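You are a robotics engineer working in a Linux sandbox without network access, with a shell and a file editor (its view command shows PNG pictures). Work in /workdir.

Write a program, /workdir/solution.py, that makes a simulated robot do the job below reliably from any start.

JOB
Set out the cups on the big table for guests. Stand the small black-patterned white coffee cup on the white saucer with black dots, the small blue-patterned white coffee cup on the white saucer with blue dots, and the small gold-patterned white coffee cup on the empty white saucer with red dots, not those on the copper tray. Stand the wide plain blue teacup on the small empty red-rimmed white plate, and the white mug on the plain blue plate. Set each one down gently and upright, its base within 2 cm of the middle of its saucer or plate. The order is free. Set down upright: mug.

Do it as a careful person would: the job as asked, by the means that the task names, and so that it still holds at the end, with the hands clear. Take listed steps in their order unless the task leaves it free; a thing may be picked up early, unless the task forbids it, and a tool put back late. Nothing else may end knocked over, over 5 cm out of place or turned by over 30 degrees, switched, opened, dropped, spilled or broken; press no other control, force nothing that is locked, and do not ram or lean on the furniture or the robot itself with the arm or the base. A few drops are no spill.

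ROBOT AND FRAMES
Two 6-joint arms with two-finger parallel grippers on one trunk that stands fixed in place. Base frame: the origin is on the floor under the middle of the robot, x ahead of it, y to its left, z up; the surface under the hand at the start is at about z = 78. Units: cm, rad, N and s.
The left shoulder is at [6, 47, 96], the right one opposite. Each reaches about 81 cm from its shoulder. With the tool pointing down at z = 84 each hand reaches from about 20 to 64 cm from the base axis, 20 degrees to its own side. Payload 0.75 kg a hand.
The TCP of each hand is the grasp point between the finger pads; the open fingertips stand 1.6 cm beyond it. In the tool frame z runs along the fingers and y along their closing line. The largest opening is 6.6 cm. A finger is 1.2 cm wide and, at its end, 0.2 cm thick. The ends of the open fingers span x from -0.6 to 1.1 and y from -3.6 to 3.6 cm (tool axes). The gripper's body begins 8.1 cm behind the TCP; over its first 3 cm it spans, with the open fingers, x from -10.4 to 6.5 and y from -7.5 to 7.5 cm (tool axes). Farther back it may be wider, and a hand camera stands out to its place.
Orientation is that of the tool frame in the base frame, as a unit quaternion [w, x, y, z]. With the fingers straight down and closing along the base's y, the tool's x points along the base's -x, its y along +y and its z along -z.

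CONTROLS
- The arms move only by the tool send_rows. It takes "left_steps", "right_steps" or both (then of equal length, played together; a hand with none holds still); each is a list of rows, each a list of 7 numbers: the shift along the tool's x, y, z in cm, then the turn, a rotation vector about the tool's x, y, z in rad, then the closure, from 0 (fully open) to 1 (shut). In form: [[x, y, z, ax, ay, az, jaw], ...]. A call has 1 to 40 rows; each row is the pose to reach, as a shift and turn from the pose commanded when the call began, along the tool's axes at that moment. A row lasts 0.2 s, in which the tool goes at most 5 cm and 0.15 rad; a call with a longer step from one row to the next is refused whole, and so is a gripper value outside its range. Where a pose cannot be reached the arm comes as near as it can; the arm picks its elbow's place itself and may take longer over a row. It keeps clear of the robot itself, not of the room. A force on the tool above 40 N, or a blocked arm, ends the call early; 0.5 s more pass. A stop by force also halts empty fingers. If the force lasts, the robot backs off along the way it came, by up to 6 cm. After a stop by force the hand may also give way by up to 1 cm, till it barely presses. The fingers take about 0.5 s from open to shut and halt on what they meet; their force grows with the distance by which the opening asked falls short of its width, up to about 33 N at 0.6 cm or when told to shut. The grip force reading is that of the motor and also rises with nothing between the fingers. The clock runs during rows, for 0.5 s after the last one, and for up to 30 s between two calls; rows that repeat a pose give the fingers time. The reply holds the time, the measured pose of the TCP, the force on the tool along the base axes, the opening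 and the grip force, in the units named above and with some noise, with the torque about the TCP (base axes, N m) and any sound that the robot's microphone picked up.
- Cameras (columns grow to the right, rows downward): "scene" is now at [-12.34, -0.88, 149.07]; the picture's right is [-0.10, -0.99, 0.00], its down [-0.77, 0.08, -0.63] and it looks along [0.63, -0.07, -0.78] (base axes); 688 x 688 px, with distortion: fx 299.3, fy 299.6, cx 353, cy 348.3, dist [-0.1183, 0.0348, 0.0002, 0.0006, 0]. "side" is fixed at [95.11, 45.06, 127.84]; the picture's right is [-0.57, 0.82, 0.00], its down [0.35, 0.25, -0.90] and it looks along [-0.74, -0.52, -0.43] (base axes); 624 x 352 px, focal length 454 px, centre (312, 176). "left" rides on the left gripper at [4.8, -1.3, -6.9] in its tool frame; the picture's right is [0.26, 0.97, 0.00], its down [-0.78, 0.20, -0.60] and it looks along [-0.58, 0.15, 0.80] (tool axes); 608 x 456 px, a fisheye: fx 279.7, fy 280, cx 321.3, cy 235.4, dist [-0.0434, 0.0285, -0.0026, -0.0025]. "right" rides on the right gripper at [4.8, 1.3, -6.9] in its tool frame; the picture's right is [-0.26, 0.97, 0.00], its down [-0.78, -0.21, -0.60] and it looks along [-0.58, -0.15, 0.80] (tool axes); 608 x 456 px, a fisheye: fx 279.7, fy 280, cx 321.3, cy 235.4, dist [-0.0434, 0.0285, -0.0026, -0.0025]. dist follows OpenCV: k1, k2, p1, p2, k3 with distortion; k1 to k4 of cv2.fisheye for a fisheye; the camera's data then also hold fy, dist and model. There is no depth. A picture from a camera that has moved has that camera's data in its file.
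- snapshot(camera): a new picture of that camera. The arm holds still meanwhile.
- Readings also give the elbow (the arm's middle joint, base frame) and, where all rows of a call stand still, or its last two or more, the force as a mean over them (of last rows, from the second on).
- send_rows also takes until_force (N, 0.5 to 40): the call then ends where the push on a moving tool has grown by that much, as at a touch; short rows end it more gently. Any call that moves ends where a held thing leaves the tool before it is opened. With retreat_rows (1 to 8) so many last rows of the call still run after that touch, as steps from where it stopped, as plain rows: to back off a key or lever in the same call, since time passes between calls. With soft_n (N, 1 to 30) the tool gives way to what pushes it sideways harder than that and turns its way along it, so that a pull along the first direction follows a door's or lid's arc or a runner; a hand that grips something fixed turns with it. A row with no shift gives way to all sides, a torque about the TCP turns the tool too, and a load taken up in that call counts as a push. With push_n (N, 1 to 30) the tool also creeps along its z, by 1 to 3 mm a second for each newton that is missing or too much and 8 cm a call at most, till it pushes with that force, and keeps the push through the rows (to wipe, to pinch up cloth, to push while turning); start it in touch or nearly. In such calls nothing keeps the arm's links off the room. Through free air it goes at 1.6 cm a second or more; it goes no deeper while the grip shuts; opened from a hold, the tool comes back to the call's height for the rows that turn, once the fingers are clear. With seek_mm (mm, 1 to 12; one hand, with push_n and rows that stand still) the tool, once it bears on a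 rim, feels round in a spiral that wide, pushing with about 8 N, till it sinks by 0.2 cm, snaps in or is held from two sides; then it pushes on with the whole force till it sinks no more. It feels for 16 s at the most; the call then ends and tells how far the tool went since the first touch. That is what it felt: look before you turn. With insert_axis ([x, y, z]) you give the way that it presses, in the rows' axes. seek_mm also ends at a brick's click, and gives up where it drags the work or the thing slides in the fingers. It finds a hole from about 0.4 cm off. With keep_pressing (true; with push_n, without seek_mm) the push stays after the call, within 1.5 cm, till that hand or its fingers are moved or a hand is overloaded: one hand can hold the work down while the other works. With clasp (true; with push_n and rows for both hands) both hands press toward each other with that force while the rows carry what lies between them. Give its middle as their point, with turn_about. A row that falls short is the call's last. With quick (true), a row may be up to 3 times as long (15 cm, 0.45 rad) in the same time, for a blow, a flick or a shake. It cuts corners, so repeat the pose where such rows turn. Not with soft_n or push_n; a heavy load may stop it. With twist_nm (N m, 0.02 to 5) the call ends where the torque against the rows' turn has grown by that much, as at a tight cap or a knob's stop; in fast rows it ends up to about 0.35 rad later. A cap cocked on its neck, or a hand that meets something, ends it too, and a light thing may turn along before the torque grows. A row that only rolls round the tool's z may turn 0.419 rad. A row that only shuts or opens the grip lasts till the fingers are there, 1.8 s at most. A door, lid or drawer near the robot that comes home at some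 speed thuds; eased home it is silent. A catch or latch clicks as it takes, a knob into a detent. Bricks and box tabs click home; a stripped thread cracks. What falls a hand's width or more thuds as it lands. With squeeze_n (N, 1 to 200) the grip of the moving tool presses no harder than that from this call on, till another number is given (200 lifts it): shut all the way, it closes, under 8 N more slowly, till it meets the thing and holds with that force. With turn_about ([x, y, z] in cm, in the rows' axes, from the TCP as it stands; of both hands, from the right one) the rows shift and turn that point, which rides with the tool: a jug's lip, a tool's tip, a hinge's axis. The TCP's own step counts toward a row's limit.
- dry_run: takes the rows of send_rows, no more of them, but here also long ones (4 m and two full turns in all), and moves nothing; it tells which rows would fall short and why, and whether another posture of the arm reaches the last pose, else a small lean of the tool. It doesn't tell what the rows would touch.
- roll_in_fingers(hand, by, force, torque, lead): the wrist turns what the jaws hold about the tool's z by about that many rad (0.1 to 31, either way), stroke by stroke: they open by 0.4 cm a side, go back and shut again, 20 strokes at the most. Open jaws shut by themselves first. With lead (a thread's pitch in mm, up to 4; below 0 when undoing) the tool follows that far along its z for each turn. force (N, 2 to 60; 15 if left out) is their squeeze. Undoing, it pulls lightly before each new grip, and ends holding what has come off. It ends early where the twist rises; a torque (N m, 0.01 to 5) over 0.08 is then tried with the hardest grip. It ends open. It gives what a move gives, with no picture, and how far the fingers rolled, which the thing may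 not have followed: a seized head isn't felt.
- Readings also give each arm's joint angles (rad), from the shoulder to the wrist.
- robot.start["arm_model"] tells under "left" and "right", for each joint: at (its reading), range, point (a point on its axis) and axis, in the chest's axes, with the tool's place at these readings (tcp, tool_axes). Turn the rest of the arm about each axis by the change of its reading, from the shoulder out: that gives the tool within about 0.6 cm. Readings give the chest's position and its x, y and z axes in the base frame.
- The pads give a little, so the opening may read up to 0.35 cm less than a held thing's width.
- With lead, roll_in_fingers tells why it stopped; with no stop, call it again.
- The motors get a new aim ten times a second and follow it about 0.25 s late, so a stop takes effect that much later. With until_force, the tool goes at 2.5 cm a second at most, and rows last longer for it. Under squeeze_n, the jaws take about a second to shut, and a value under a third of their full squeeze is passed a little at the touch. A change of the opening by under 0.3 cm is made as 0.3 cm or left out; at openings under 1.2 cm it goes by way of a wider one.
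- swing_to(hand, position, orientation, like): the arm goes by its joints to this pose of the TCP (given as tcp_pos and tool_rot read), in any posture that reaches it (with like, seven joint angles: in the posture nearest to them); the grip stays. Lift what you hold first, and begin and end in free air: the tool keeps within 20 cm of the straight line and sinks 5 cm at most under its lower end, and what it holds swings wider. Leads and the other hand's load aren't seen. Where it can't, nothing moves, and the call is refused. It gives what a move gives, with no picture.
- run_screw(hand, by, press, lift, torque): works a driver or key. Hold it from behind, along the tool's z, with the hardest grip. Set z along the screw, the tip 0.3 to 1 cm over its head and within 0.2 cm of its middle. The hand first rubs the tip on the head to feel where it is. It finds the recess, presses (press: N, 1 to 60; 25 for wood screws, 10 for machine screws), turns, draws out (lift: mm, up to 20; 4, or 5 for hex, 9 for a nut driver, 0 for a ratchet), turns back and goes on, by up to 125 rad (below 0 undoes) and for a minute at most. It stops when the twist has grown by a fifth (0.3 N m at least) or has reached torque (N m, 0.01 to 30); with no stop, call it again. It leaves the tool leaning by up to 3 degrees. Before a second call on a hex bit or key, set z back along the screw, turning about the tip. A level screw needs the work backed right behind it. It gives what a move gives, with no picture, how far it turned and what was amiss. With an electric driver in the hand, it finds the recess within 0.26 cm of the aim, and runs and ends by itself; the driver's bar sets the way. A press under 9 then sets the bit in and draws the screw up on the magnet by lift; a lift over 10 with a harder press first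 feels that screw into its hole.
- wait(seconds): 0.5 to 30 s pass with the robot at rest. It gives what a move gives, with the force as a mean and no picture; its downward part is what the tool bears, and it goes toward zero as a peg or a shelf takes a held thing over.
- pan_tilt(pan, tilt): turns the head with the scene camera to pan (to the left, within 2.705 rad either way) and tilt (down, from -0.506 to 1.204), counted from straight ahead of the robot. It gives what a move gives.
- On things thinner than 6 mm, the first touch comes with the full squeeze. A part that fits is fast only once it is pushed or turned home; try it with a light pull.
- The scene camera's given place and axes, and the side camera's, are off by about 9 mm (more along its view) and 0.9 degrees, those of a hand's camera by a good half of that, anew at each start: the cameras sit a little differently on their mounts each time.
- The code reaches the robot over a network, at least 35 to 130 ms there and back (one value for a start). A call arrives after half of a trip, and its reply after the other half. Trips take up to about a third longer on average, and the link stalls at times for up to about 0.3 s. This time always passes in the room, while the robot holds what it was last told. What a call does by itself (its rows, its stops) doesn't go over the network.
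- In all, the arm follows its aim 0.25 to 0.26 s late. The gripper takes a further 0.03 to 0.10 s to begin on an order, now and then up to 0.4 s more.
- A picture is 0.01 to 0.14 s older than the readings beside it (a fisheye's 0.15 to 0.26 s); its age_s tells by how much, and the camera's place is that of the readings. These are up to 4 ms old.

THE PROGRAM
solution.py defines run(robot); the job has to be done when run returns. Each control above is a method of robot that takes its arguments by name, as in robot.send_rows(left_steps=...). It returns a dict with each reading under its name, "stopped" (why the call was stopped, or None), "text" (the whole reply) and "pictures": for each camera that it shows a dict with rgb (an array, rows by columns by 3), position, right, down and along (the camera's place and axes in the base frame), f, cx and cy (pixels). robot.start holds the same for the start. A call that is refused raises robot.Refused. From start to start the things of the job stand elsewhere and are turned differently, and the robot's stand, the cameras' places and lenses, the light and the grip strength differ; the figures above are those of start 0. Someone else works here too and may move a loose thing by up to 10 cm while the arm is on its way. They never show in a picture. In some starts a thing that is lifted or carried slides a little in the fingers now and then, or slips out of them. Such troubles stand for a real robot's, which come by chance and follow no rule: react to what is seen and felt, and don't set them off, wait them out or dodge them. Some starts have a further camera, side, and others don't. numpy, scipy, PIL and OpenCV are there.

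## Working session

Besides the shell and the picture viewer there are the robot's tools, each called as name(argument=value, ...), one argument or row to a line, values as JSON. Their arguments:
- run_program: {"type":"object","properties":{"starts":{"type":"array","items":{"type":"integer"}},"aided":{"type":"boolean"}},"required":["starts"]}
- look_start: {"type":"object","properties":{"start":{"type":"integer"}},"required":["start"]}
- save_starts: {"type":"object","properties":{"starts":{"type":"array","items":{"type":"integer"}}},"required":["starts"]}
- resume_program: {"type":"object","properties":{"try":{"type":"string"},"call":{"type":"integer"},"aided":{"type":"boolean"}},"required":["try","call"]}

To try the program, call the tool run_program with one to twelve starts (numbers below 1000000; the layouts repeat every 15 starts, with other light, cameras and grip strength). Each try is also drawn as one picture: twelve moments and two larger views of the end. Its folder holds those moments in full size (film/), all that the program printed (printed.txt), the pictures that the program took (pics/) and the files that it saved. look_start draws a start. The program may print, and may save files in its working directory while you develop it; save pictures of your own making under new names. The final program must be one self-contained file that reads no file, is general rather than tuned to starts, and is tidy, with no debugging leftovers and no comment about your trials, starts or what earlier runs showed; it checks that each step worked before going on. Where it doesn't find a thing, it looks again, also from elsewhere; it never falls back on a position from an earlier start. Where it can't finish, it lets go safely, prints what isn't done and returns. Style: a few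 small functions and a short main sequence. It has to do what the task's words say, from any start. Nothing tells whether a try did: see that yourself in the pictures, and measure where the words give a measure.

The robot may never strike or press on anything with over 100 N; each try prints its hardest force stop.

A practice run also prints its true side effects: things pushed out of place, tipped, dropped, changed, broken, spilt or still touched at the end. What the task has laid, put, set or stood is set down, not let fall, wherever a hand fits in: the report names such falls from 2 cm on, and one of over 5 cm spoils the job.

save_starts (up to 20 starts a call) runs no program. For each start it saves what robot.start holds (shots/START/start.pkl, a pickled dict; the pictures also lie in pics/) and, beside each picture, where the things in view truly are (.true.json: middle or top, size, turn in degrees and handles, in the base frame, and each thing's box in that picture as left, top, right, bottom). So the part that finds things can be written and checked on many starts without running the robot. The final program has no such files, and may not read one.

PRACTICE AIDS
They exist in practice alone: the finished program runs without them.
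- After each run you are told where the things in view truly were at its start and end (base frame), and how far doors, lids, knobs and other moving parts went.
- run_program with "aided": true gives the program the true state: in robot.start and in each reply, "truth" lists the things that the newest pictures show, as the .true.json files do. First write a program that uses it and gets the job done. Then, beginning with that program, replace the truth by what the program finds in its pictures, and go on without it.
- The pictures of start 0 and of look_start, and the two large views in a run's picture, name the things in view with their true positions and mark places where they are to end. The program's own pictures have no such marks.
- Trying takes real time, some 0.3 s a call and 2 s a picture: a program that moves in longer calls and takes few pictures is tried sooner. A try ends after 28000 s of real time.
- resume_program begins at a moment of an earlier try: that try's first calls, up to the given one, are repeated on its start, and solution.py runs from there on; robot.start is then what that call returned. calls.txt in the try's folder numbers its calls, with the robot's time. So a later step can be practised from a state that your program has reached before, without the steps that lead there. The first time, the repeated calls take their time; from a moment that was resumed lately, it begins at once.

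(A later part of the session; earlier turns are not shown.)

View /tmp/z.png

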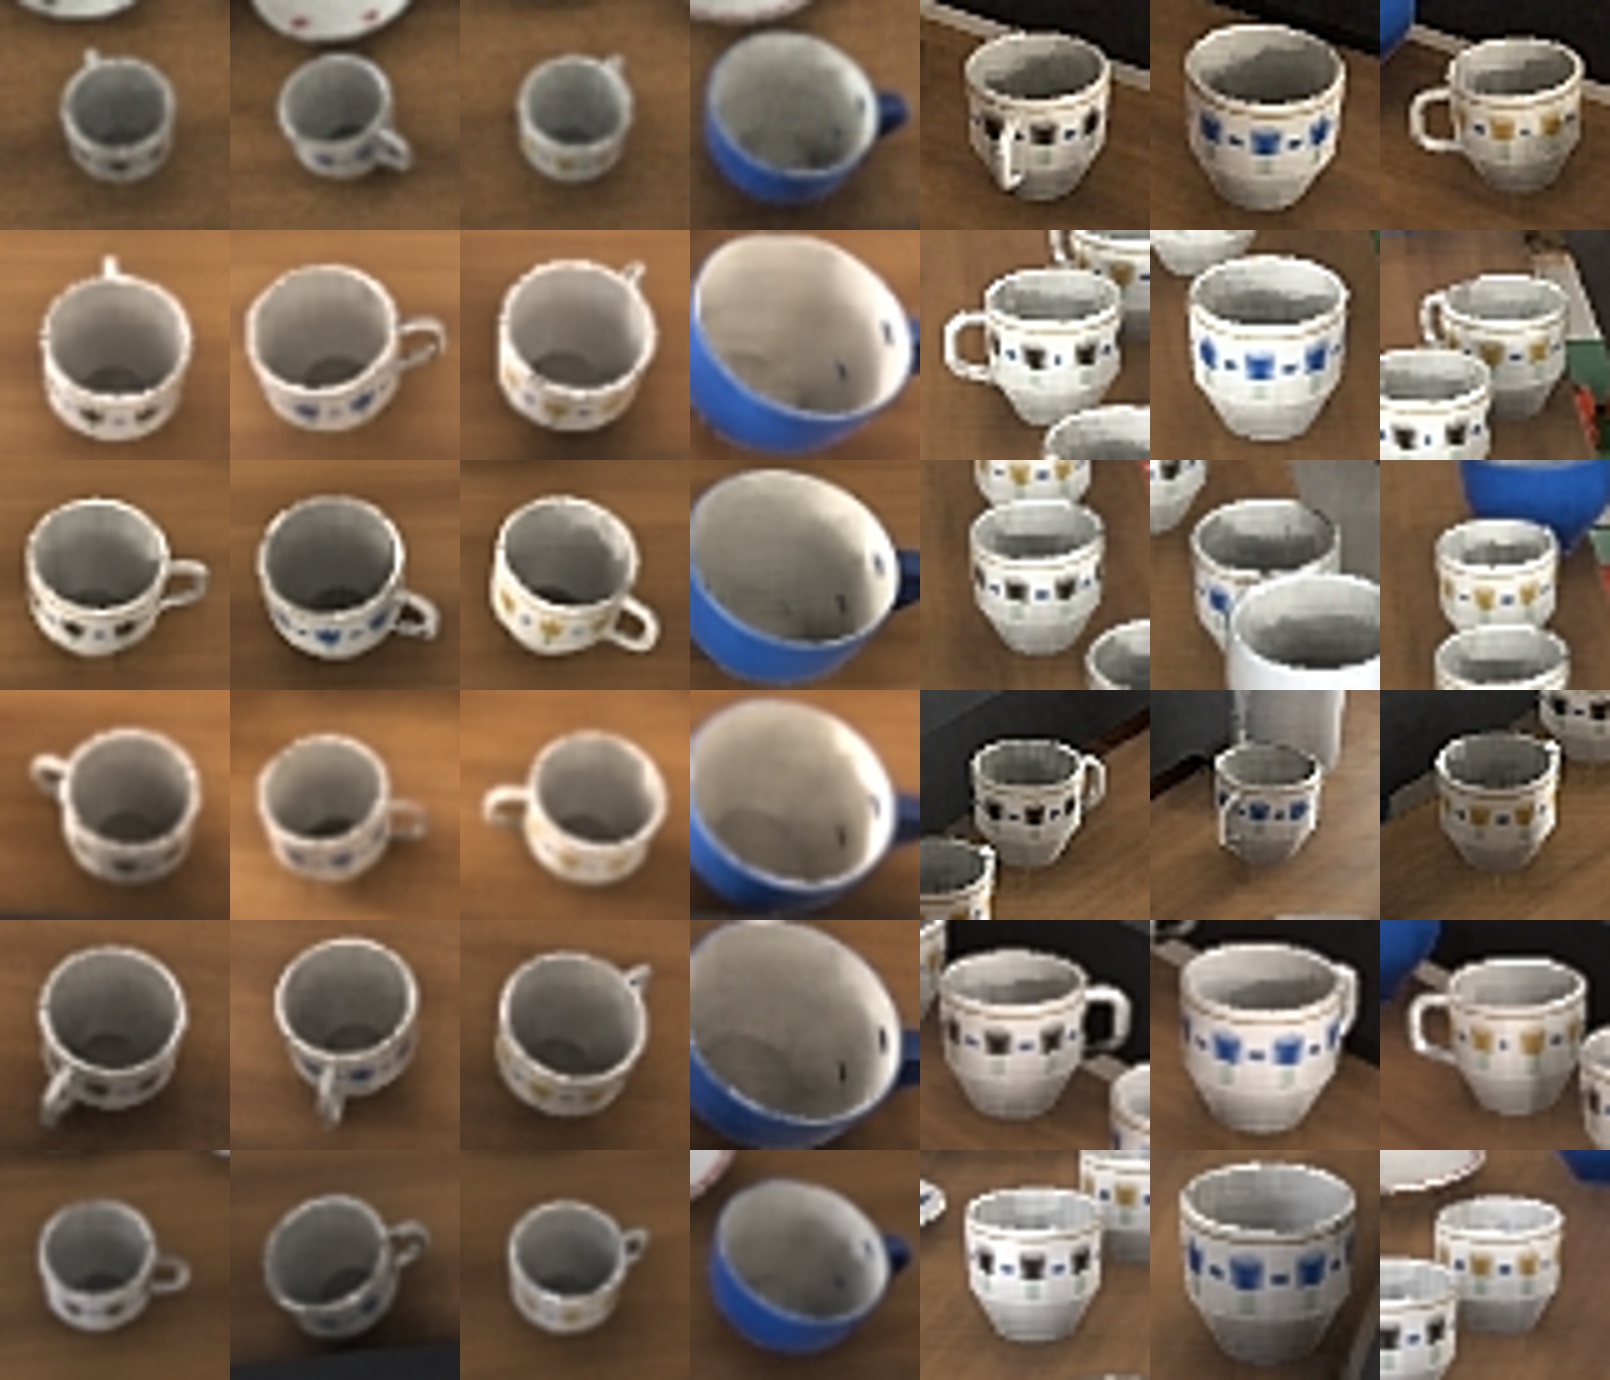

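View /tmp/h.png

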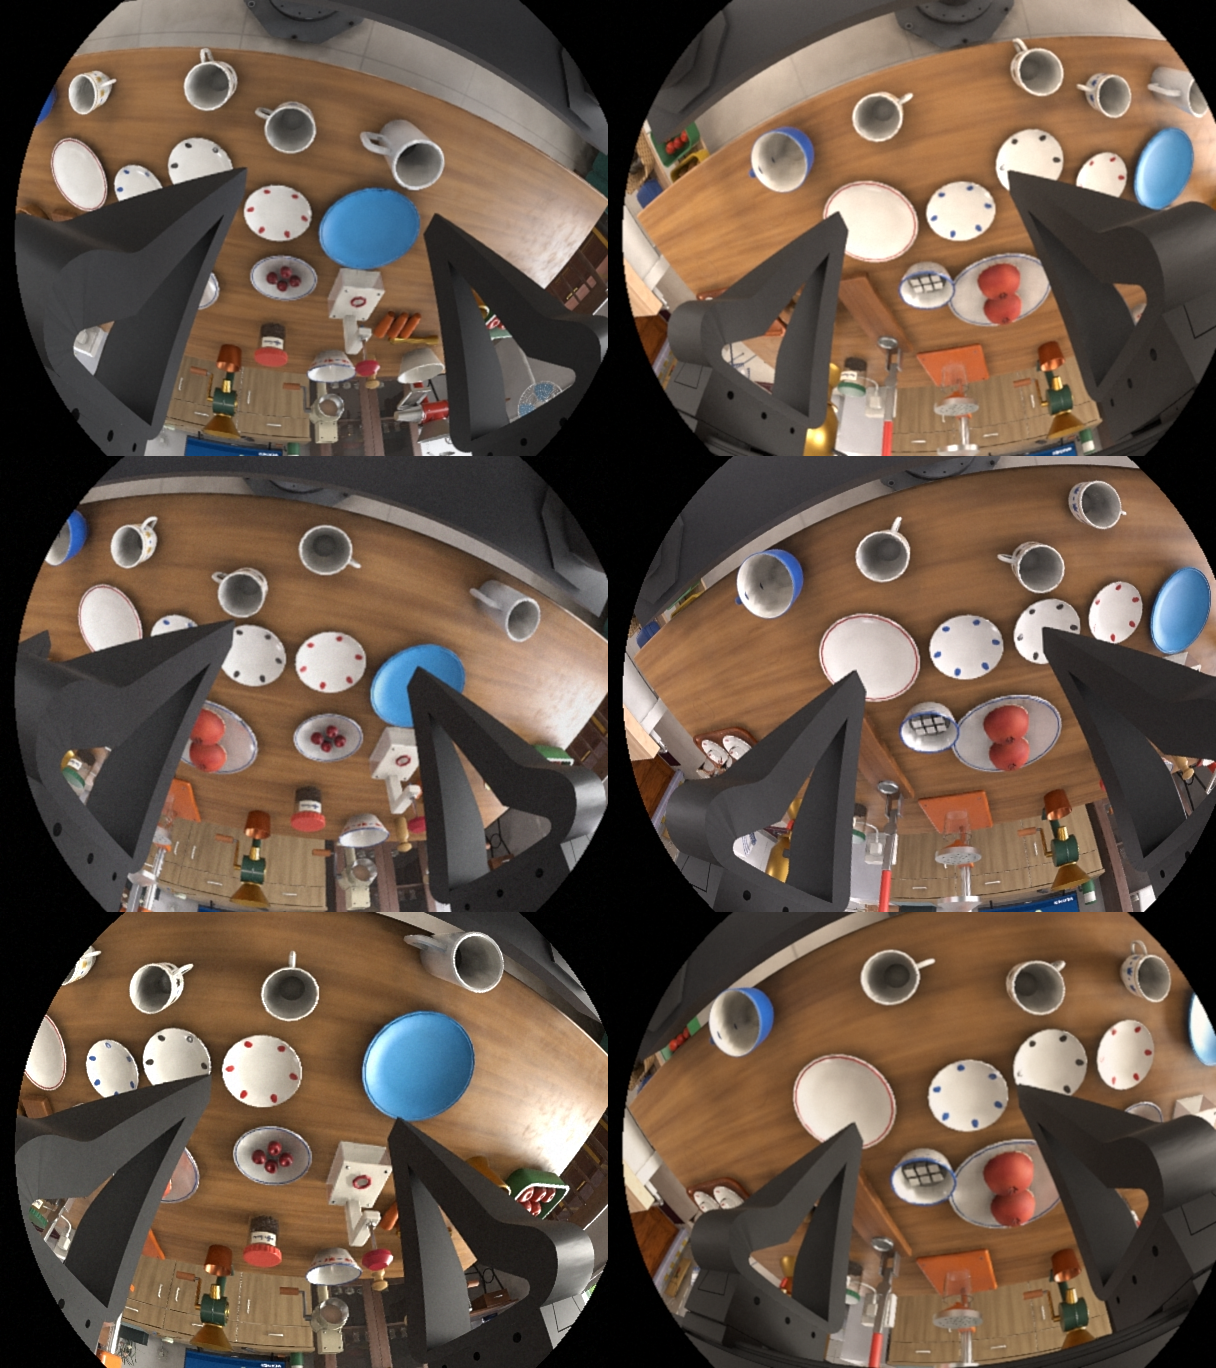

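```bash
mkdir -p /workdir/dev; cd /workdir; cat > dev/mot.py <<'E'
import numpy as np, pickle, time
from scipy.spatial.transform import Rotation as Rot
def quat_mat(q): return Rot.from_quat([q[1],q[2],q[3],q[0]]).as_matrix()
DOWN=np.array([[-1.,0,0],[0,1,0],[0,0,-1]])
def rz(a): return Rot.from_rotvec([0,0,a]).as_matrix()
class Bot:
    def __init__(s,robot):
        s.r=robot; s.last=robot.start; s.jaw={'left':0,'right':0}; s.log=[]
    def pose(s,h): return np.array(s.last[h+'_tcp_pos']),quat_mat(s.last[h+'_tool_rot'])
    def go(s,h,p,R=None,jaw=None,step=3.0,hold=1,**kw):
        p0,R0=s.pose(h)
        if R is None: R=R0
        if jaw is not None: s.jaw[h]=jaw
        d=R0.T@(np.array(p)-p0); w=Rot.from_matrix(R0.T@R).as_rotvec()
        n=int(max(1,np.ceil(np.linalg.norm(d)/step),np.ceil(np.linalg.norm(w)/0.13)))
        rows=[[*(d*k/n),*(w*k/n),s.jaw[h]] for k in range(1,n+1)]
        rows+=[rows[-1]]*hold
        rows=[[float(v) for v in r] for r in rows]
        s.last=s.r.send_rows(**{h+'_steps':rows},**kw)
        p1,R1=s.pose(h)
        print(h,'aim',np.round(p,2),'err',np.round(p1-p,2),'rot err',np.round(np.degrees(Rot.from_matrix(R1@R.T).as_rotvec()),1),'F',s.last[h+'_ft_force'],'gap',s.last[h+'_finger_gap'],s.last[h+'_finger_force'],s.last['stopped'],list(s.last['pictures']),'t',s.last['clock'])
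        return s.last
    def snap(s,c,tag=''):
        r=s.r.snapshot(camera=c)
        s.log.append(dict(tag=tag,cam=c,pic=r['pictures'][c],rd={k:v for k,v in s.last.items() if k not in('pictures','text')},truth=r.get('truth')))
        return r
    def save(s): pickle.dump(s.log,open('log.pkl','wb'))
E
cat dev/mot.py > solution.py; cat >> solution.py <<'E'
def run(robot):
    b=Bot(robot)
    print(type(robot.start['truth']), str(robot.start['truth'])[:300])
    r=b.go('left',[25,35,100],DOWN); print(r['text'])
    r=b.go('right',[25,-35,100],DOWN)
    r=b.snap('scene'); print(r['text']); print(r.keys())
    b.last=robot.pan_tilt(pan=0,tilt=0.95); print(b.last['text'])
    r=b.snap('scene')
    for h,sg in(('left',1),('right',-1)):
        for p,yaw in (([30,25,98],0),([30,10,92],0),([30,10,92],0.8),([30,10,92],-0.8),([30,0,92],0),([40,5,92],-0.8),([40,25,92],0),([40,25,92],1.5),([25,35,100],0)):
            p=np.array(p,float);p[1]*=sg
            b.go(h,p,rz(yaw*sg)@DOWN)
            b.go(h,p,rz(yaw*sg)@DOWN)
            b.snap(h)
    r=robot.dry_run(right_steps=[[-20,45,15,0,0,0,0]]); print(r)
    b.save()
E
```

```text
(no output)
```

run_program(
  starts=[0],
  aided=true,
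)

```text
start 0: the program ran to its end; ended at 69 s after 60 calls; force stops 0; side effects: none; picture: runs/002_start0/film.png
truly, at the start (base frame, cm): black patterned coffee cup middle [30.2, -1.2, 80.6], turned 18.0 degrees; black patterned coffee saucer middle [43.0, -0.3, 78.8], turned -90.0 degrees; blue patterned coffee cup middle [30.4, 10.2, 80.6], turned -127.0 degrees; blue patterned coffee saucer middle [43.0, -12.3, 78.8], turned -90.0 degrees; gold patterned coffee cup middle [28.7, -12.7, 80.6], turned -41.0 degrees; tea saucer middle [43.0, 11.7, 78.8], turned -90.0 degrees; teacup middle [25.3, -26.7, 81.1], turned -90.0 degrees; meze plate middle [41.0, -26.0, 79.0], turned -90.0 degrees; mug middle [27.6, 23.4, 82.3], turned -90.0 degrees; blue dessert plate middle [43.0, 27.0, 79.0], turned -90.0 degrees; sugar cube middle [55.0, -19.1, 79.1], turned -91.0 degrees; sugar cube middle [55.0, -21.0, 79.1], turned -92.0 degrees; sugar cube middle [55.0, -22.9, 79.1], turned -90.0 degrees; sugar bowl middle [56.0, -21.2, 79.8], turned -90.0 degrees; sugar cube middle [57.0, -19.1, 79.1], turned -93.0 degrees; sugar cube middle [57.0, -21.0, 79.1], turned -93.0 degrees
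truly, at the end (base frame, cm): black patterned coffee cup middle [30.2, -1.2, 80.6], turned 18.0 degrees; black patterned coffee saucer middle [43.0, -0.3, 78.8], turned -90.0 degrees; blue patterned coffee cup middle [30.4, 10.2, 80.6], turned -127.0 degrees; blue patterned coffee saucer middle [43.0, -12.3, 78.8], turned -90.0 degrees; gold patterned coffee cup middle [28.7, -12.7, 80.6], turned -41.0 degrees; tea saucer middle [43.0, 11.7, 78.8], turned -90.0 degrees; teacup middle [25.3, -26.7, 81.1], turned -90.0 degrees; meze plate middle [41.0, -26.0, 79.0], turned -90.0 degrees; mug middle [27.6, 23.4, 82.3], turned -90.0 degrees; blue dessert plate middle [43.0, 27.0, 79.0], turned -90.0 degrees; cherry stoner plunger middle [56.5, 29.0, 96.2], slid to -0.0 (shut 0.0, open 4.6); walnut middle [53.2, -47.8, 79.9], turned -97.0 degrees; sugar cube middle [55.0, -22.9, 79.1], turned -90.0 degrees; cherry stoner middle [58.0, 29.0, 84.5], turned -90.0 degrees; sugar cube middle [55.0, -21.0, 79.1], turned -92.0 degrees; walnut middle [57.0, -45.9, 79.8], turned -179.0 degrees
truly, parts that move: cherry stoner plunger slides from 0 (shut) to 46 (open) mm: -0 at the start, -0 to -0 on the way, -0 at the end
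ches the last pose from here)', 'right hand would fall short': 'row 1 (row 1: the arm is stretched; short by 10.0 cm and 0.0 rad; no clear posture reaches the last pose from here)', 'truth': [{'name': 'black patterned coffee cup', 'centre': [30.2, -1.2, 80.6], 'size': [7.4, 5.7, 5.2], 'yaw': 18.0, 'tilt': 0, 'foot_top_z': [78.0, 83.2]}, {'name': 'black patterned coffee saucer', 'centre': [43.0, -0.3, 78.8], 'size': [9.9, 10.1, 1.6], 'yaw': -90.0, 'tilt': 0, 'foot_top_z': [78.0, 79.6]}, {'name': 'blue patterned coffee cup', 'centre': [30.4, 10.2, 80.6], 'size': [7.4, 5.7, 5.2], 'yaw': -127.0, 'tilt': 0, 'foot_top_z': [78.0, 83.2]}, {'name': 'blue patterned coffee saucer', 'centre': [43.0, -12.3, 78.8], 'size': [9.9, 10.1, 1.6], 'yaw': -90.0, 'tilt': 0, 'foot_top_z': [78.0, 79.6]}, {'name': 'gold patterned coffee cup', 'centre': [28.7, -12.7, 80.6], 'size': [7.4, 5.7, 5.2], 'yaw': -41.0, 'tilt': 0, 'foot_top_z': [78.0, 83.2]}, {'name': 'tea saucer', 'centre': [43.0, 11.7, 78.8], 'size': [9.9, 10.1, 1.6], 'yaw': -90.0, 'tilt': 0, 'foot_top_z': [78.0, 79.6]}, {'name': 'teacup', 'centre': [25.3, -26.7, 81.1], 'size': [11.2, 8.6, 6.2], 'yaw': -90.0, 'tilt': 0, 'foot_top_z': [78.0, 84.2], 'handles': [[25.3, -31.9, 82.0]]}, {'name': 'meze plate', 'centre': [41.0, -26.0, 79.0], 'size': [15.0, 15.0, 2.1], 'yaw': -90.0, 'tilt': 0, 'foot_top_z': [78.0, 80.1]}, {'name': 'mug', 'centre': [27.6, 23.4, 82.3], 'size': [9.6, 6.4, 8.5], 'yaw': -90.0, 'tilt': 0, 'foot_top_z': [78.0, 86.5]}, {'name': 'blue dessert plate', 'centre': [43.0, 27.0, 79.0], 'size': [16.6, 16.6, 2.1], 'yaw': -90.0, 'tilt': 0, 'foot_top_z': [78.0, 80.1]}, {'name': 'cherry stoner plunger', 'centre': [56.5, 29.0, 96.2], 'handles': [[56.5, 29.0, 97.6]], 'moves': 'slides', 'axis': [0.0, 0.0, -1.0], 'now': -0.0, 'shut_open':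 [0.0, 4.6]}, {'name': 'walnut', 'centre': [53.2, -47.8, 79.9], 'size': [3.9, 3.2, 3.2], 'yaw': -97.0, 'tilt': 35, 'foot_top_z': [77.1, 82.6]}, {'name': 'sugar cube', 'centre': [55.0, -22.9, 79.1], 'size': [1.5, 1.5, 1.1], 'yaw': -90.0, 'tilt': 0, 'foot_top_z': [78.6, 79.7]}, {'name': 'cherry stoner', 'centre': [58.0, 29.0, 84.5], 'size': [8.0, 10.0, 13.0], 'yaw': -90.0, 'tilt': 0, 'foot_top_z': [78.0, 91.0]}, {'name': 'sugar cube', 'centre': [55.0, -21.0, 79.1], 'size': [1.5, 1.5, 1.1], 'yaw': -92.0, 'tilt': 0, 'foot_top_z': [78.6, 79.7]}, {'name': 'walnut', 'centre': [57.0, -45.9, 79.8], 'size': [3.7, 3.1, 3.1], 'yaw': -179.0, 'tilt': 21, 'foot_top_z': [77.7, 81.9]}], 'pictures': {}}
```

```bash
cd /workdir; ls runs/002_start0 runs/002_start0/pics | head -40; cut -c1-420 runs/002_start0/printed.txt; head -20 runs/002_start0/calls.txt | cut -c1-200
```

```text
runs/002_start0:
calls.txt
film
film.png
log.pkl
pics
printed.txt
solution.py

runs/002_start0/pics:
000_left.json
000_left.png
000_right.json
000_right.png
000_scene.json
000_scene.png
000_side.json
000_side.png
003_scene.json
003_scene.png
005_scene.json
005_scene.png
008_left.json
008_left.png
012_left.json
012_left.png
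015_left.json
015_left.png
019_left.json
019_left.png
022_left.json
022_left.png
026_left.json
026_left.png
029_left.json
029_left.png
033_left.json
033_left.png
037_left.json
037_left.png
<class 'list'> [{'name': 'black patterned coffee cup', 'centre': [30.2, -1.2, 80.6], 'size': [7.4, 5.7, 5.2], 'yaw': 18.0, 'tilt': 0, 'foot_top_z': [78.0, 83.2]}, {'name': 'black patterned coffee saucer', 'centre': [43.0, -0.3, 78.8], 'size': [9.9, 10.1, 1.6], 'yaw': -90.0, 'tilt': 0, 'foot_top_z': [78.0, 79.6]}, 
left aim [ 25  35 100] err [ 0.01 -0.14 -0.09] rot err [0.1 0.7 0.1] F [9.8, -8.3, 4.8] gap 6.59 0.0 None [] t 2.6
clock: 2.6
left_tcp_pos: [25.01, 34.86, 99.91]
left_tool_rot: [-0.006, -0.001, 1.0, 0.001]
left_ft_force: [9.8, -8.3, 4.8]
left_torque: [0.32, 0.3, 0.02]
left_finger_gap: 6.59
left_finger_force: 0.0
left_joint angles: [0.562, -0.414, 0.0, 2.185, 0.005, 1.382, 0.562]
left_elbow: [0.4, 50.51, 125.89]
right_tcp_pos: [38.22, -16.91, 99.29]
right_tool_rot: [-0.004, 0.0, 1.0, -0.004]
right_ft_force: [1.8, 0.6, 0.5]
right_torque: [-0.06, 0.14, -0.01]
right_finger_gap: 6.59
right_finger_force: 0.0
right_joint angles: [0.752, 0.298, 0.0, 1.393, 0.0, 1.459, 0.75]
right_elbow: [16.6, -37.11, 122.9]
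left joints allow a turn about the tool's z of: [3.491, -2.443]
chest position: [-0.0, -0.0, 96.0]
chest axes: [[1.0, 0.0, 0.0], [0.0, 1.0, 0.0], [0.0, 0.0, 1.0]]
head pan, tilt: [-0.105, 0.892]
right aim [ 25 -35 100] err [ 0.21  0.21 -0.08] rot err [ 0.2 -0.2  0.1] F [10.4, 8.0, 1.1] gap 6.59 0.2 None [] t 5.0
taken
dict_keys(['stopped', 'text', 'taken', 'truth', 'pictures'])
clock: 6.2
left_tcp_pos: [24.98, 34.89, 99.87]
left_tool_rot: [-0.006, -0.001, 1.0, 0.0]
left_ft_force: [8.5, -6.9, 2.4]
left_torque: [0.25, 0.23, -0.02]
left_finger_gap: 6.59
left_finger_force: 0.1
left_joint angles: [0.562, -0.415, 0.0, 2.189, 0.007, 1.381, 0.562]
left_elbow: [0.4, 50.51, 125.89]
right_tcp_pos: [25.19, -34.81, 99.9]
right_tool_rot: [0.001, -0.001, 1.0, 0.002]
right_ft_force: [9.7, 7.4, 1.7]
right_torque: [0.11, -0.39, 0.05]
right_finger_gap: 6.59
right_finger_force: 0.0
right_joint angles: [0.564, -0.419, 0.0, 2.189, 0.002, 1.368, 0.562]
right_elbow: [0.3, -50.6, 125.79]
chest position: [-0.0, -0.0, 96.0]
chest axes: [[1.0, 0.0, 0.0], [0.0, 1.0, 0.0], [0.0, 0.0, 1.0]]
head pan, tilt: [0.0, 0.949]
left aim [30. 25. 98.] err [-0.3   0.47  0.42] rot err [-0.3 -0.5  0. ] F [-8.6, 10.7, -1.7] gap 6.59 0.0 None [] t 7.8
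left aim [30. 25. 98.] err [0.02 0.08 0.01] rot err [-0.1 -0.1  0. ] F [-8.4, 9.8, -2.4] gap 6.59 0.1 None [] t 8.8
left aim [30. 10. 92.] err [ 0.34 -0.14 -0.06] rot err [ 0.  -0.2 -0.1] F [-9.9, 15.7, -2.2] gap 6.59 0.1 None [] t 10.9
left aim [30. 10. 92.] err [ 0.17 -0.28 -0.07] rot err [ 0.1 -0.1  0. ] F [4.0, -3.4, 2.7] gap 6.59 0.0 None [] t 11.8
left aim [30. 10. 92.] err [-0.06 -0.07 -0.36] rot err [ 0.6  0.1 -0.3] F [4.0, -6.5, 1.3] gap 6.59 0.0 None [] t 14.1
left aim [30. 10. 92.] err [-0.19 -0.02 -0.47] rot err [ 0.5  0.5 -0.1] F [7.1, -12.7, -1.4] gap 6.59 0.0 None [] t 15.1
left aim [30. 10. 92.] err [-0.13  0.19 -0.51] rot err [0.5 0.5 0.7] F [5.1, -8.7, -4.1] gap 6.59 0.0 None [] t 18.5
left aim [30. 10. 92.] err [-0.05  0.19 -0.31] rot err [ 0.5  0.2 -0.1] F [0.6, -1.6, -8.6] gap 6.59 0.1 None [] t 19.5
left aim [30.  0. 92.] err [ 0.15 -0.06  2.07] rot err [-1.7 -1.3 -0.1] F [-11.3, 22.0, -5.7] gap 6.59 0.0 None [] t 21.7
left aim [30.  0. 92.] err [ 0.04 -0.09  0.15] rot err [-0.2  0.  -0.1] F [-6.2, 13.6, 0.6] gap 6.59 0.0 None [] t 22.7
left aim [40.  5. 92.] err [-0.17 -0.09 -0.26] rot err [0.1 0.2 0. ] F [-17.6, 21.6, -4.2] gap 6.59 0.1 None [] t 25.0
left aim [40.  5. 92.] err [-0.04 -0.09 -0.22] rot err [-0.1  0.   0. ] F [5.4, -8.0, 5.1] gap 6.59 0.0 None [] t 25.9
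left aim [40. 25. 92.] err [ 0.07 -0.07 -0.82] rot err [ 0.8  1.5 -0.3] F [15.2, -10.9, -1.1] gap 6.59 0.1 None [] t 28.2
left aim [40. 25. 92.] err [0.01 0.06 0.  ] rot err [-0.2 -0.1  0.2] F [15.5, -10.8, 0.3] gap 6.59 0.0 None [] t 29.2
left aim [40. 25. 92.] err [-0.03  0.18  0.03] rot err [ 0.1 -0.2  0.1] F [8.4, -4.5, -4.1] gap 6.59 0.0 None [] t 32.4
left aim [40. 25. 92.] err [-0.05  0.08  0.05] rot err [-0.2 -0.2  0.2] F [0.5, -0.3, -6.8] gap 6.59 0.1 None [] t 33.4
left aim [ 25.  35. 100.] err [ 0.23 -0.23  0.41] rot err [-0.6 -0.9 -0.3] F [10.5, -7.8, 1.1] gap 6.59 0.1 None [] t 36.6
left aim [ 25.  35. 100.] err [-0.06  0.03  0.08] rot err [-0.2 -0.1 -0.1] F [9.1, -7.8, 2.7] gap 6.59 0.1 None [] t 37.6
right aim [ 30. -25.  98.] err [-0.23 -0.26  0.28] rot err [ 0.2 -0.1  0.1] F [-7.5, -9.1, -2.2] gap 6.59 0.1 None [] t 39.3
right aim [ 30. -25.  98.] err [-0.03 -0.05  0.01] rot err [ 0.2 -0.1  0.1] F [-8.9, -8.8, -0.8] gap 6.59 0.0 None [] t 40.2
right aim [ 30. -10.  92.] err [ 0.23 -0.08 -0.15] rot err [-0.7  0.  -0.5] F [-8.5, -13.5, -1.5] gap 6.59 0.0 None [] t 42.3
right aim [ 30. -10.  92.] err [ 0.14  0.09 -0.16] rot err [-0.2  0.2 -0.1] F [1.2, -0.4, 2.2] gap 6.59 0.1 None [] t 43.3
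right aim [ 30. -10.  92.] err [-0.01  0.28 -0.25] rot err [0.  0.  0.7] F [5.7, 9.8, 2.0] gap 6.59 0.1 None [] t 45.5
right aim [ 30. -10.  92.] err [-0.03  0.1  -0.41] rot err [-0.3 -0.  -0.2] F [6.9, 12.3, -0.3] gap 6.59 0.1 None [] t 46.5
right aim [ 30. -10.  92.] err [-0.05 -0.14 -0.42] rot err [-0.5  0.4 -0.3] F [9.0, 13.4, -1.5] gap 6.59 0.1 None [] t 49.9
right aim [ 30. -10.  92.] err [-0.04 -0.11 -0.29] rot err [-0.4  0.3  0.2] F [2.8, 6.0, -7.4] gap 6.59 0.1 None [] t 50.9
right aim [30. -0. 92.] err [ 0.21 -0.1   1.81] rot err [ 1.4 -1.3 -0.1] F [-3.7, -9.2, 0.6] gap 6.59 0.1 None [] t 53.3
right aim [30. -0. 92.] err [0.02 0.   0.05] rot err [0.  0.1 0. ] F [-9.0, -19.7, -3.0] gap 6.59 0.0 None [] t 54.2
right aim [40. -5. 92.] err [-0.27  0.18  0.  ] rot err [ 0.1  0.2 -0. ] F [-16.9, -21.1, -3.9] gap 6.59 0.1 None [] t 56.5
right aim [40. -5. 92.] err [0.04 0.   0.03] rot err [ 0.1  0.2 -0. ] F [-17.2, -19.9, -4.7] gap 6.59 0.1 None [] t 57.5
right aim [ 40. -25.  92.] err [ 0.13  0.18 -1.18] rot err [-0.6  1.5  0.6] F [14.9, 11.2, -0.7] gap 6.59 0.0 None [] t 59.7
right aim [ 40. -25.  92.] err [-0.02  0.03 -0.01] rot err [ 0.2 -0.1 -0.1] F [14.0, 9.5, -1.1] gap 6.59 0.1 None [] t 60.7
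right aim [ 40. -25.  92.] err [ 0.01 -0.21  0.  ] rot err [-0.2 -0.4 -0.2] F [7.3, 4.9, -2.5] gap 6.59 0.1 None [] t 64.1
right aim [ 40. -25.  92.] err [-0.07 -0.09  0.01] rot err [ 0.1 -0.2 -0.5] F [1.1, 0.0, -5.9] gap 6.59 0.0 None [] t 65.1
right aim [ 25. -35. 100.] err [0.26 0.1  0.43] rot err [ 0.8 -0.5  0.2] F [10.5, 7.2, 1.4] gap 6.59 0.1 None [] t 68.3
right aim [ 25. -35. 100.] err [-0.06 -0.11  0.06] rot err [ 0.1 -0.1  0.2] F [11.4, 5.0, 2.4] gap 6.59 0.0 None [] t 69.3
{'stopped': None, 'text': 'right hand would fall short: row 1 (row 1: the arm is stretched; short by 10.0 cm and 0.0 rad; no clear posture reaches the last pose from here)', 'right hand would fall short': 'row 1 (row 1: the arm is stretched; short by 10.0 cm and 0.0 rad; no clear posture reaches the last pose from here)', 'truth': [{'name': 'black patterned coffee cup', 'centre': [30.2, -1.2, 80.6], 'size': [7.4, 5.7
1 2.6 s send_rows
2 5.0 s send_rows
3 5.0 s snapshot
4 6.2 s pan_tilt
5 6.2 s snapshot
6 7.8 s send_rows
7 8.8 s send_rows
8 8.9 s snapshot
9 10.9 s send_rows
10 11.8 s send_rows
11 11.9 s snapshot
12 14.1 s send_rows
13 15.1 s send_rows
14 15.2 s snapshot
15 18.5 s send_rows
16 19.5 s send_rows
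17 19.6 s snapshot
18 21.7 s send_rows
19 22.7 s send_rows
20 22.8 s snapshot
```

View /workdir/runs/002_start0/film.png

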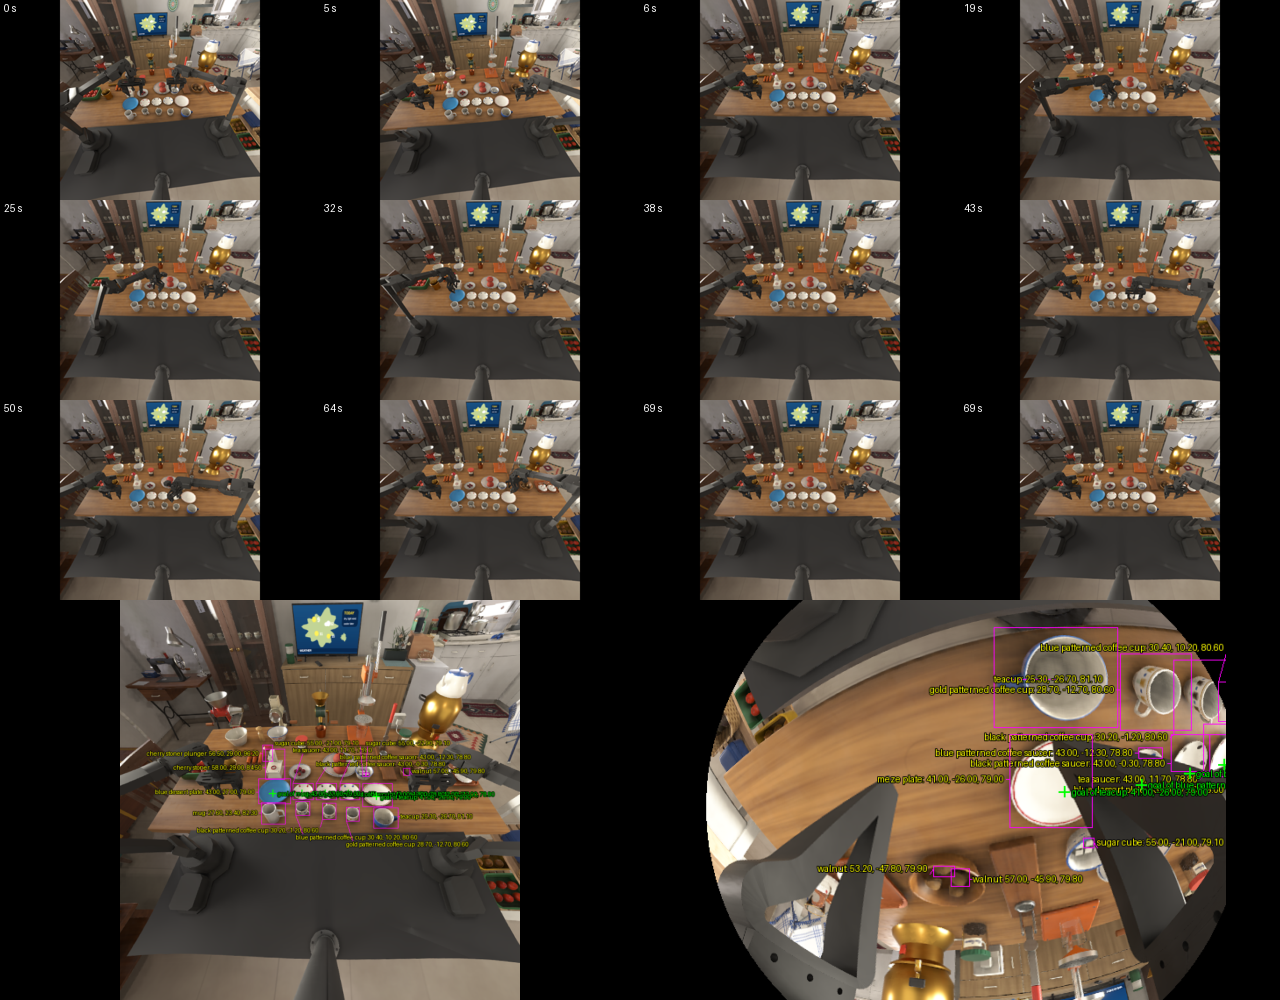

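```bash
cd /workdir; cat > dev/cam.py <<'E'
import numpy as np, cv2
def cam_R(p): return np.array([p['right'],p['down'],p['along']],float)
def project(p,P,R=None,c=None):
    R=cam_R(p) if R is None else R; c=np.array(p['position']) if c is None else c
    X=(np.asarray(P,float)-c)@R.T
    d=p.get('dist'); 
    if p.get('model')=='fisheye':
        r=np.hypot(X[...,0],X[...,1])+1e-9; t=np.arctan2(r,X[...,2]); t2=t*t
        s=t*(1+t2*(d[0]+t2*(d[1]+t2*(d[2]+t2*d[3]))))/r
        x,y=X[...,0]*s,X[...,1]*s
    else:
        x,y=X[...,0]/X[...,2],X[...,1]/X[...,2]
        if d is not None:
            r2=x*x+y*y; k=1+r2*(d[0]+r2*(d[1]+r2*d[4]))
            x,y=x*k+2*d[2]*x*y+d[3]*(r2+2*x*x), y*k+d[2]*(r2+2*y*y)+2*d[3]*x*y
    return np.stack([x*p['f']+p['cx'],y*p.get('fy',p['f'])+p['cy']],-1)
def true_circles(truth):
    out={}
    for t in truth:
        n=t['name']
        if not any(k in n for k in('coffee','tea saucer','teacup','mug','meze','dessert')): continue
        c=np.array(t['centre'][:2]); 
        r=t['size'][1]/2 if ('cup' in n or n=='mug') else (t['size'][0]+t['size'][1])/4
        out[n]=(c,r,t['foot_top_z'][1],t['yaw'],t['size'])
    return out
def circ(c,r,z,n=60):
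    a=np.linspace(0,2*np.pi,n); return np.stack([c[0]+r*np.cos(a),c[1]+r*np.sin(a),z+0*a],-1)
E
cat > /tmp/a.py <<'E'
import sys; sys.path.insert(0,'dev')
from cam import *
import pickle,json
L=pickle.load(open('runs/002_start0/log.pkl','rb'))
T=true_circles(json.load(open('shots/0/pics/000_scene.true.json'))['things'])
ims=[]
for e in L[2:]:
    im=e['pic']['rgb'].copy()
    for n,(c,r,z,_,_) in T.items():
        cv2.polylines(im,[np.int32(project(e['pic'],circ(c,r,z))*8)],True,(0,255,0),1,cv2.LINE_AA,3)
    ims.append(im)
cv2.imwrite('/tmp/a.png',np.vstack([np.hstack(ims[i*3:i*3+3]) for i in range(3)])[...,::-1])
im=L[1]['pic']['rgb']; im=cv2.resize(im,None,fx=4,fy=4,interpolation=cv2.INTER_CUBIC)
for n,(c,r,z,_,_) in T.items():
    cv2.polylines(im,[np.int32((project(L[1]['pic'],circ(c,r,z))*4+1.5)*8)],True,(0,255,0),1,cv2.LINE_AA,3)
cv2.imwrite('/tmp/b.png',im[900:1700,500:2300,::-1])
E
python3 /tmp/a.py
```

```text
(no output)
```

View /tmp/a.png

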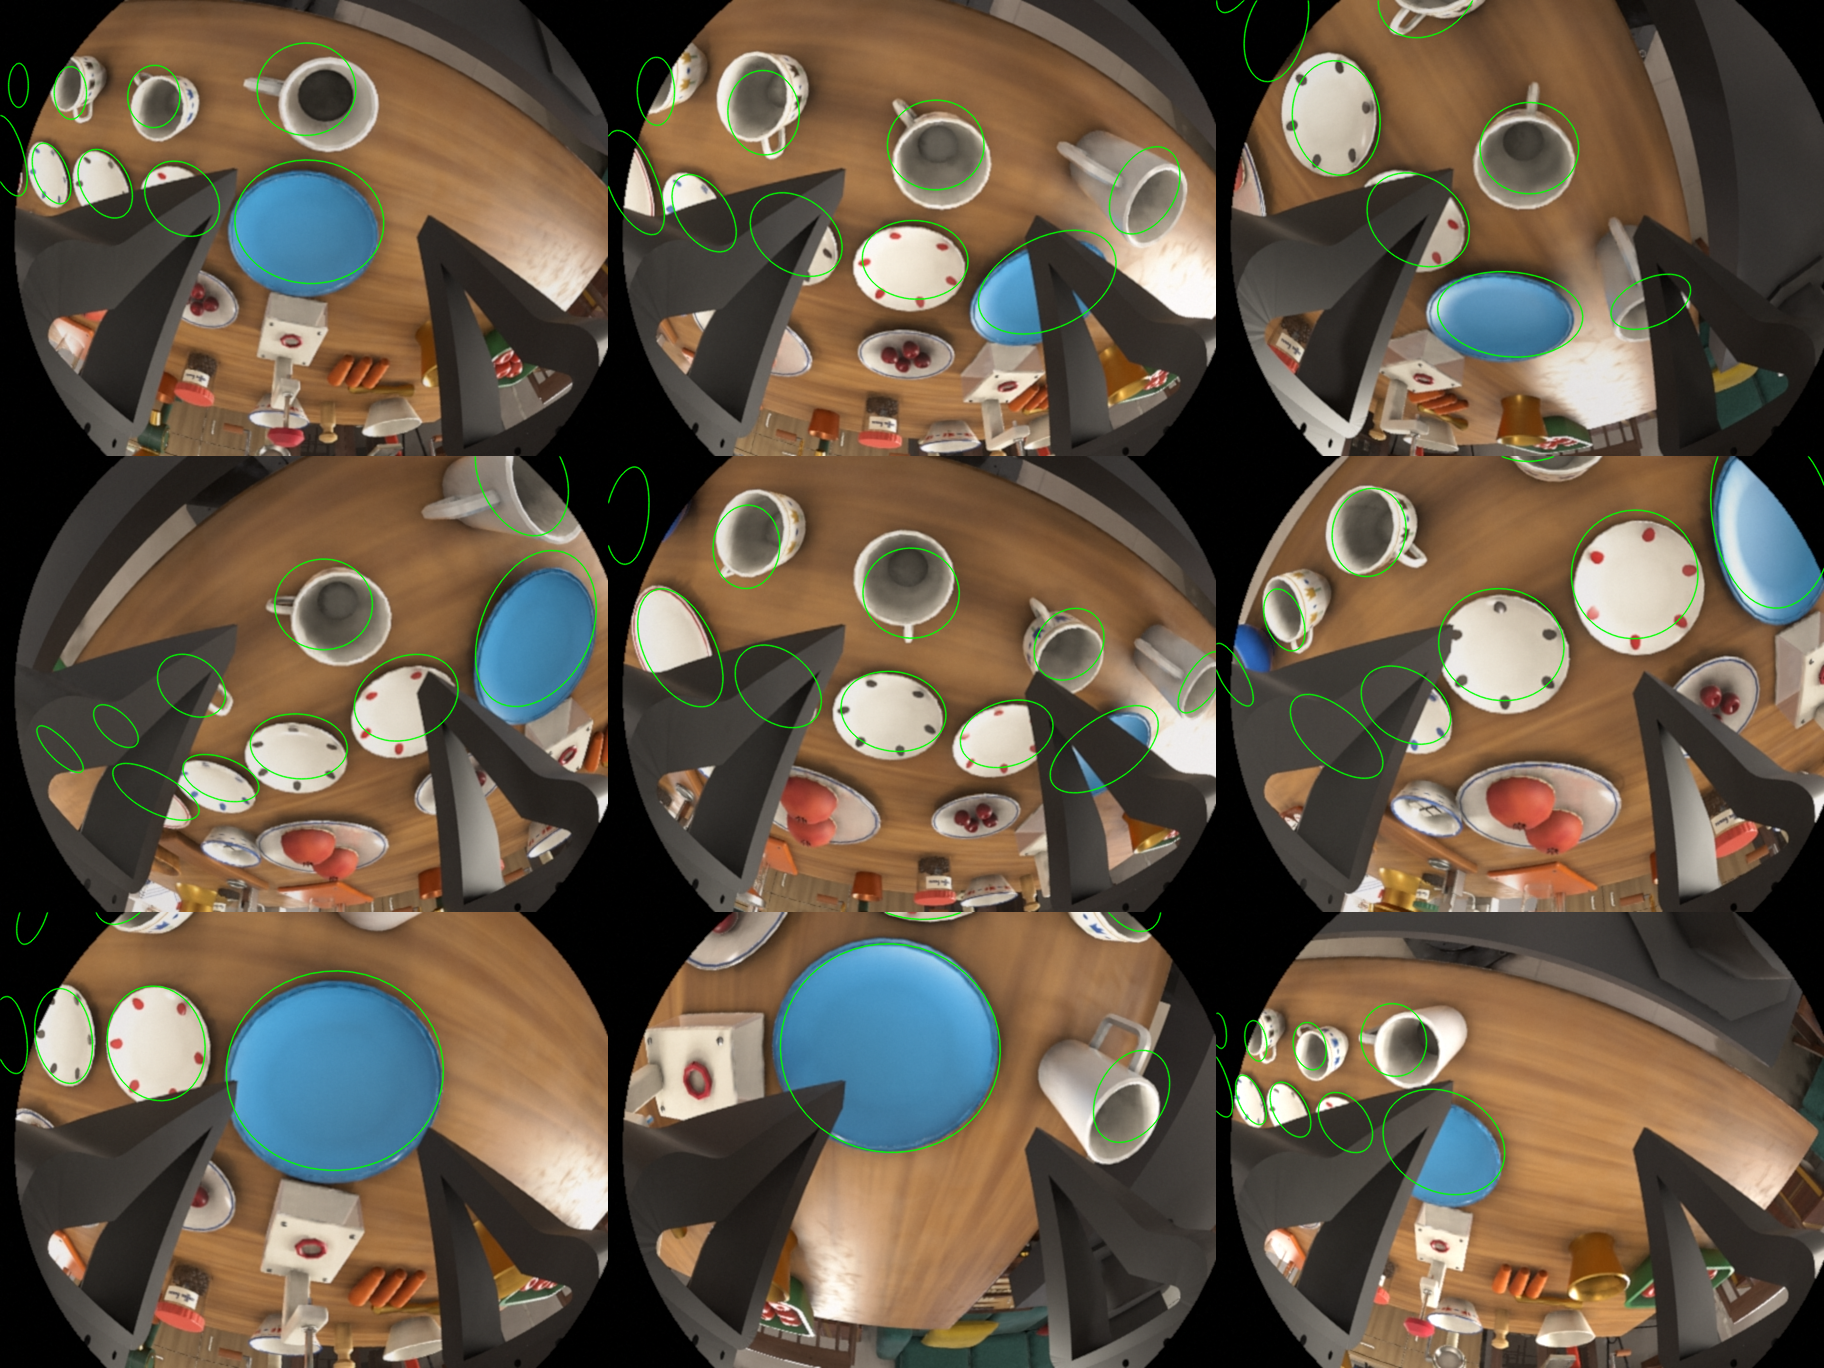

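View /tmp/b.png

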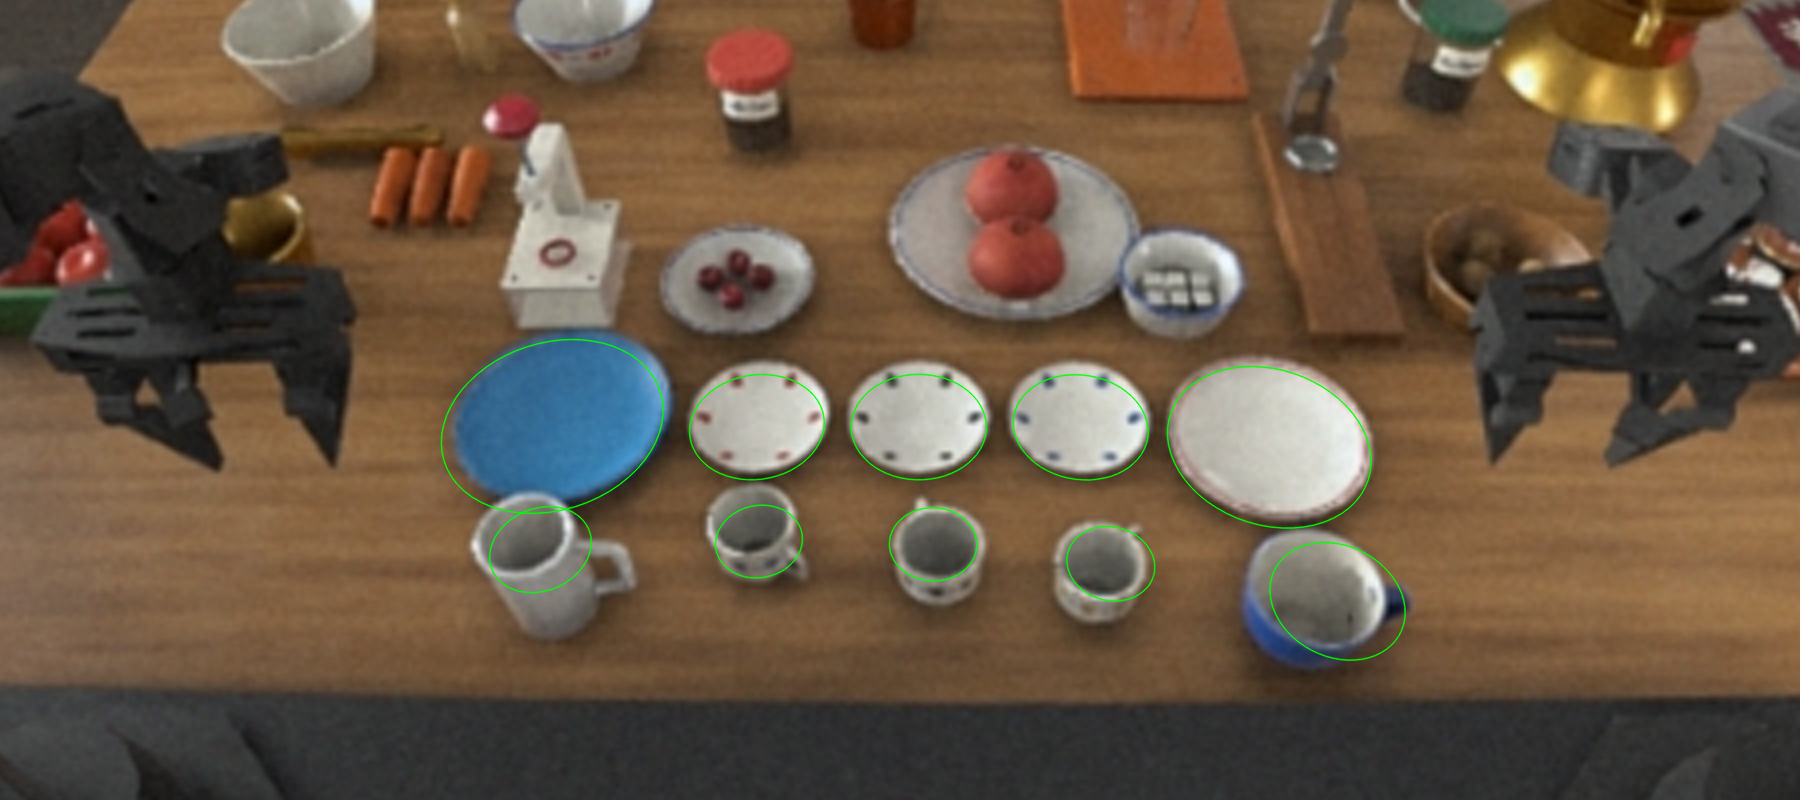

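```bash
cd /workdir; cat dev/mot.py > solution.py; cat >> solution.py <<'E'
def ry(a): return Rot.from_rotvec([0,a,0]).as_matrix()
def run(robot):
    b=Bot(robot)
    r=b.go('left',[25,35,100],DOWN)
    r=b.go('right',[25,-35,100],DOWN)
    # finger views
    for j in (0,0.3,0.5,0.7,1.0):
        b.go('left',[25,35,100],DOWN,jaw=j,hold=3); b.snap('left','jaw%.1f'%j)
        b.go('right',[25,-35,100],DOWN,jaw=j,hold=3); b.snap('right','jaw%.1f'%j)
    b.jaw={'left':0,'right':0}
    b.go('left',[25,42,100],DOWN); b.go('left',[26,42,87],rz(-np.pi/2)@DOWN); b.go('left',[26,42,83],rz(-np.pi/2)@DOWN)
    b.snap('left','mugside'); b.snap('side','g'); b.snap('scene','g')
    b.go('left',[26,42,100],rz(-np.pi/2)@DOWN)
    b.go('right',[25,-44,100],DOWN); b.go('right',[25,-44,87],rz(np.pi/2)@DOWN); b.go('right',[25,-44,83],rz(np.pi/2)@DOWN)
    b.snap('right','teaside')
    b.go('right',[25,-44,100],rz(np.pi/2)@DOWN)
    b.go('right',[25,-12,100],DOWN)
    b.go('right',[20,-10,85],DOWN); b.snap('right','cupside')
    b.go('right',[20,-10,100],DOWN)
    b.go('right',[30,-15,100],rz(np.pi/2)@DOWN)
    b.go('left',[30,15,100],rz(0)@DOWN)
    b.snap('scene','grip'); b.snap('side','grip'); b.snap('right','grip')
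    b.save()
E
```

```text
(no output)
```

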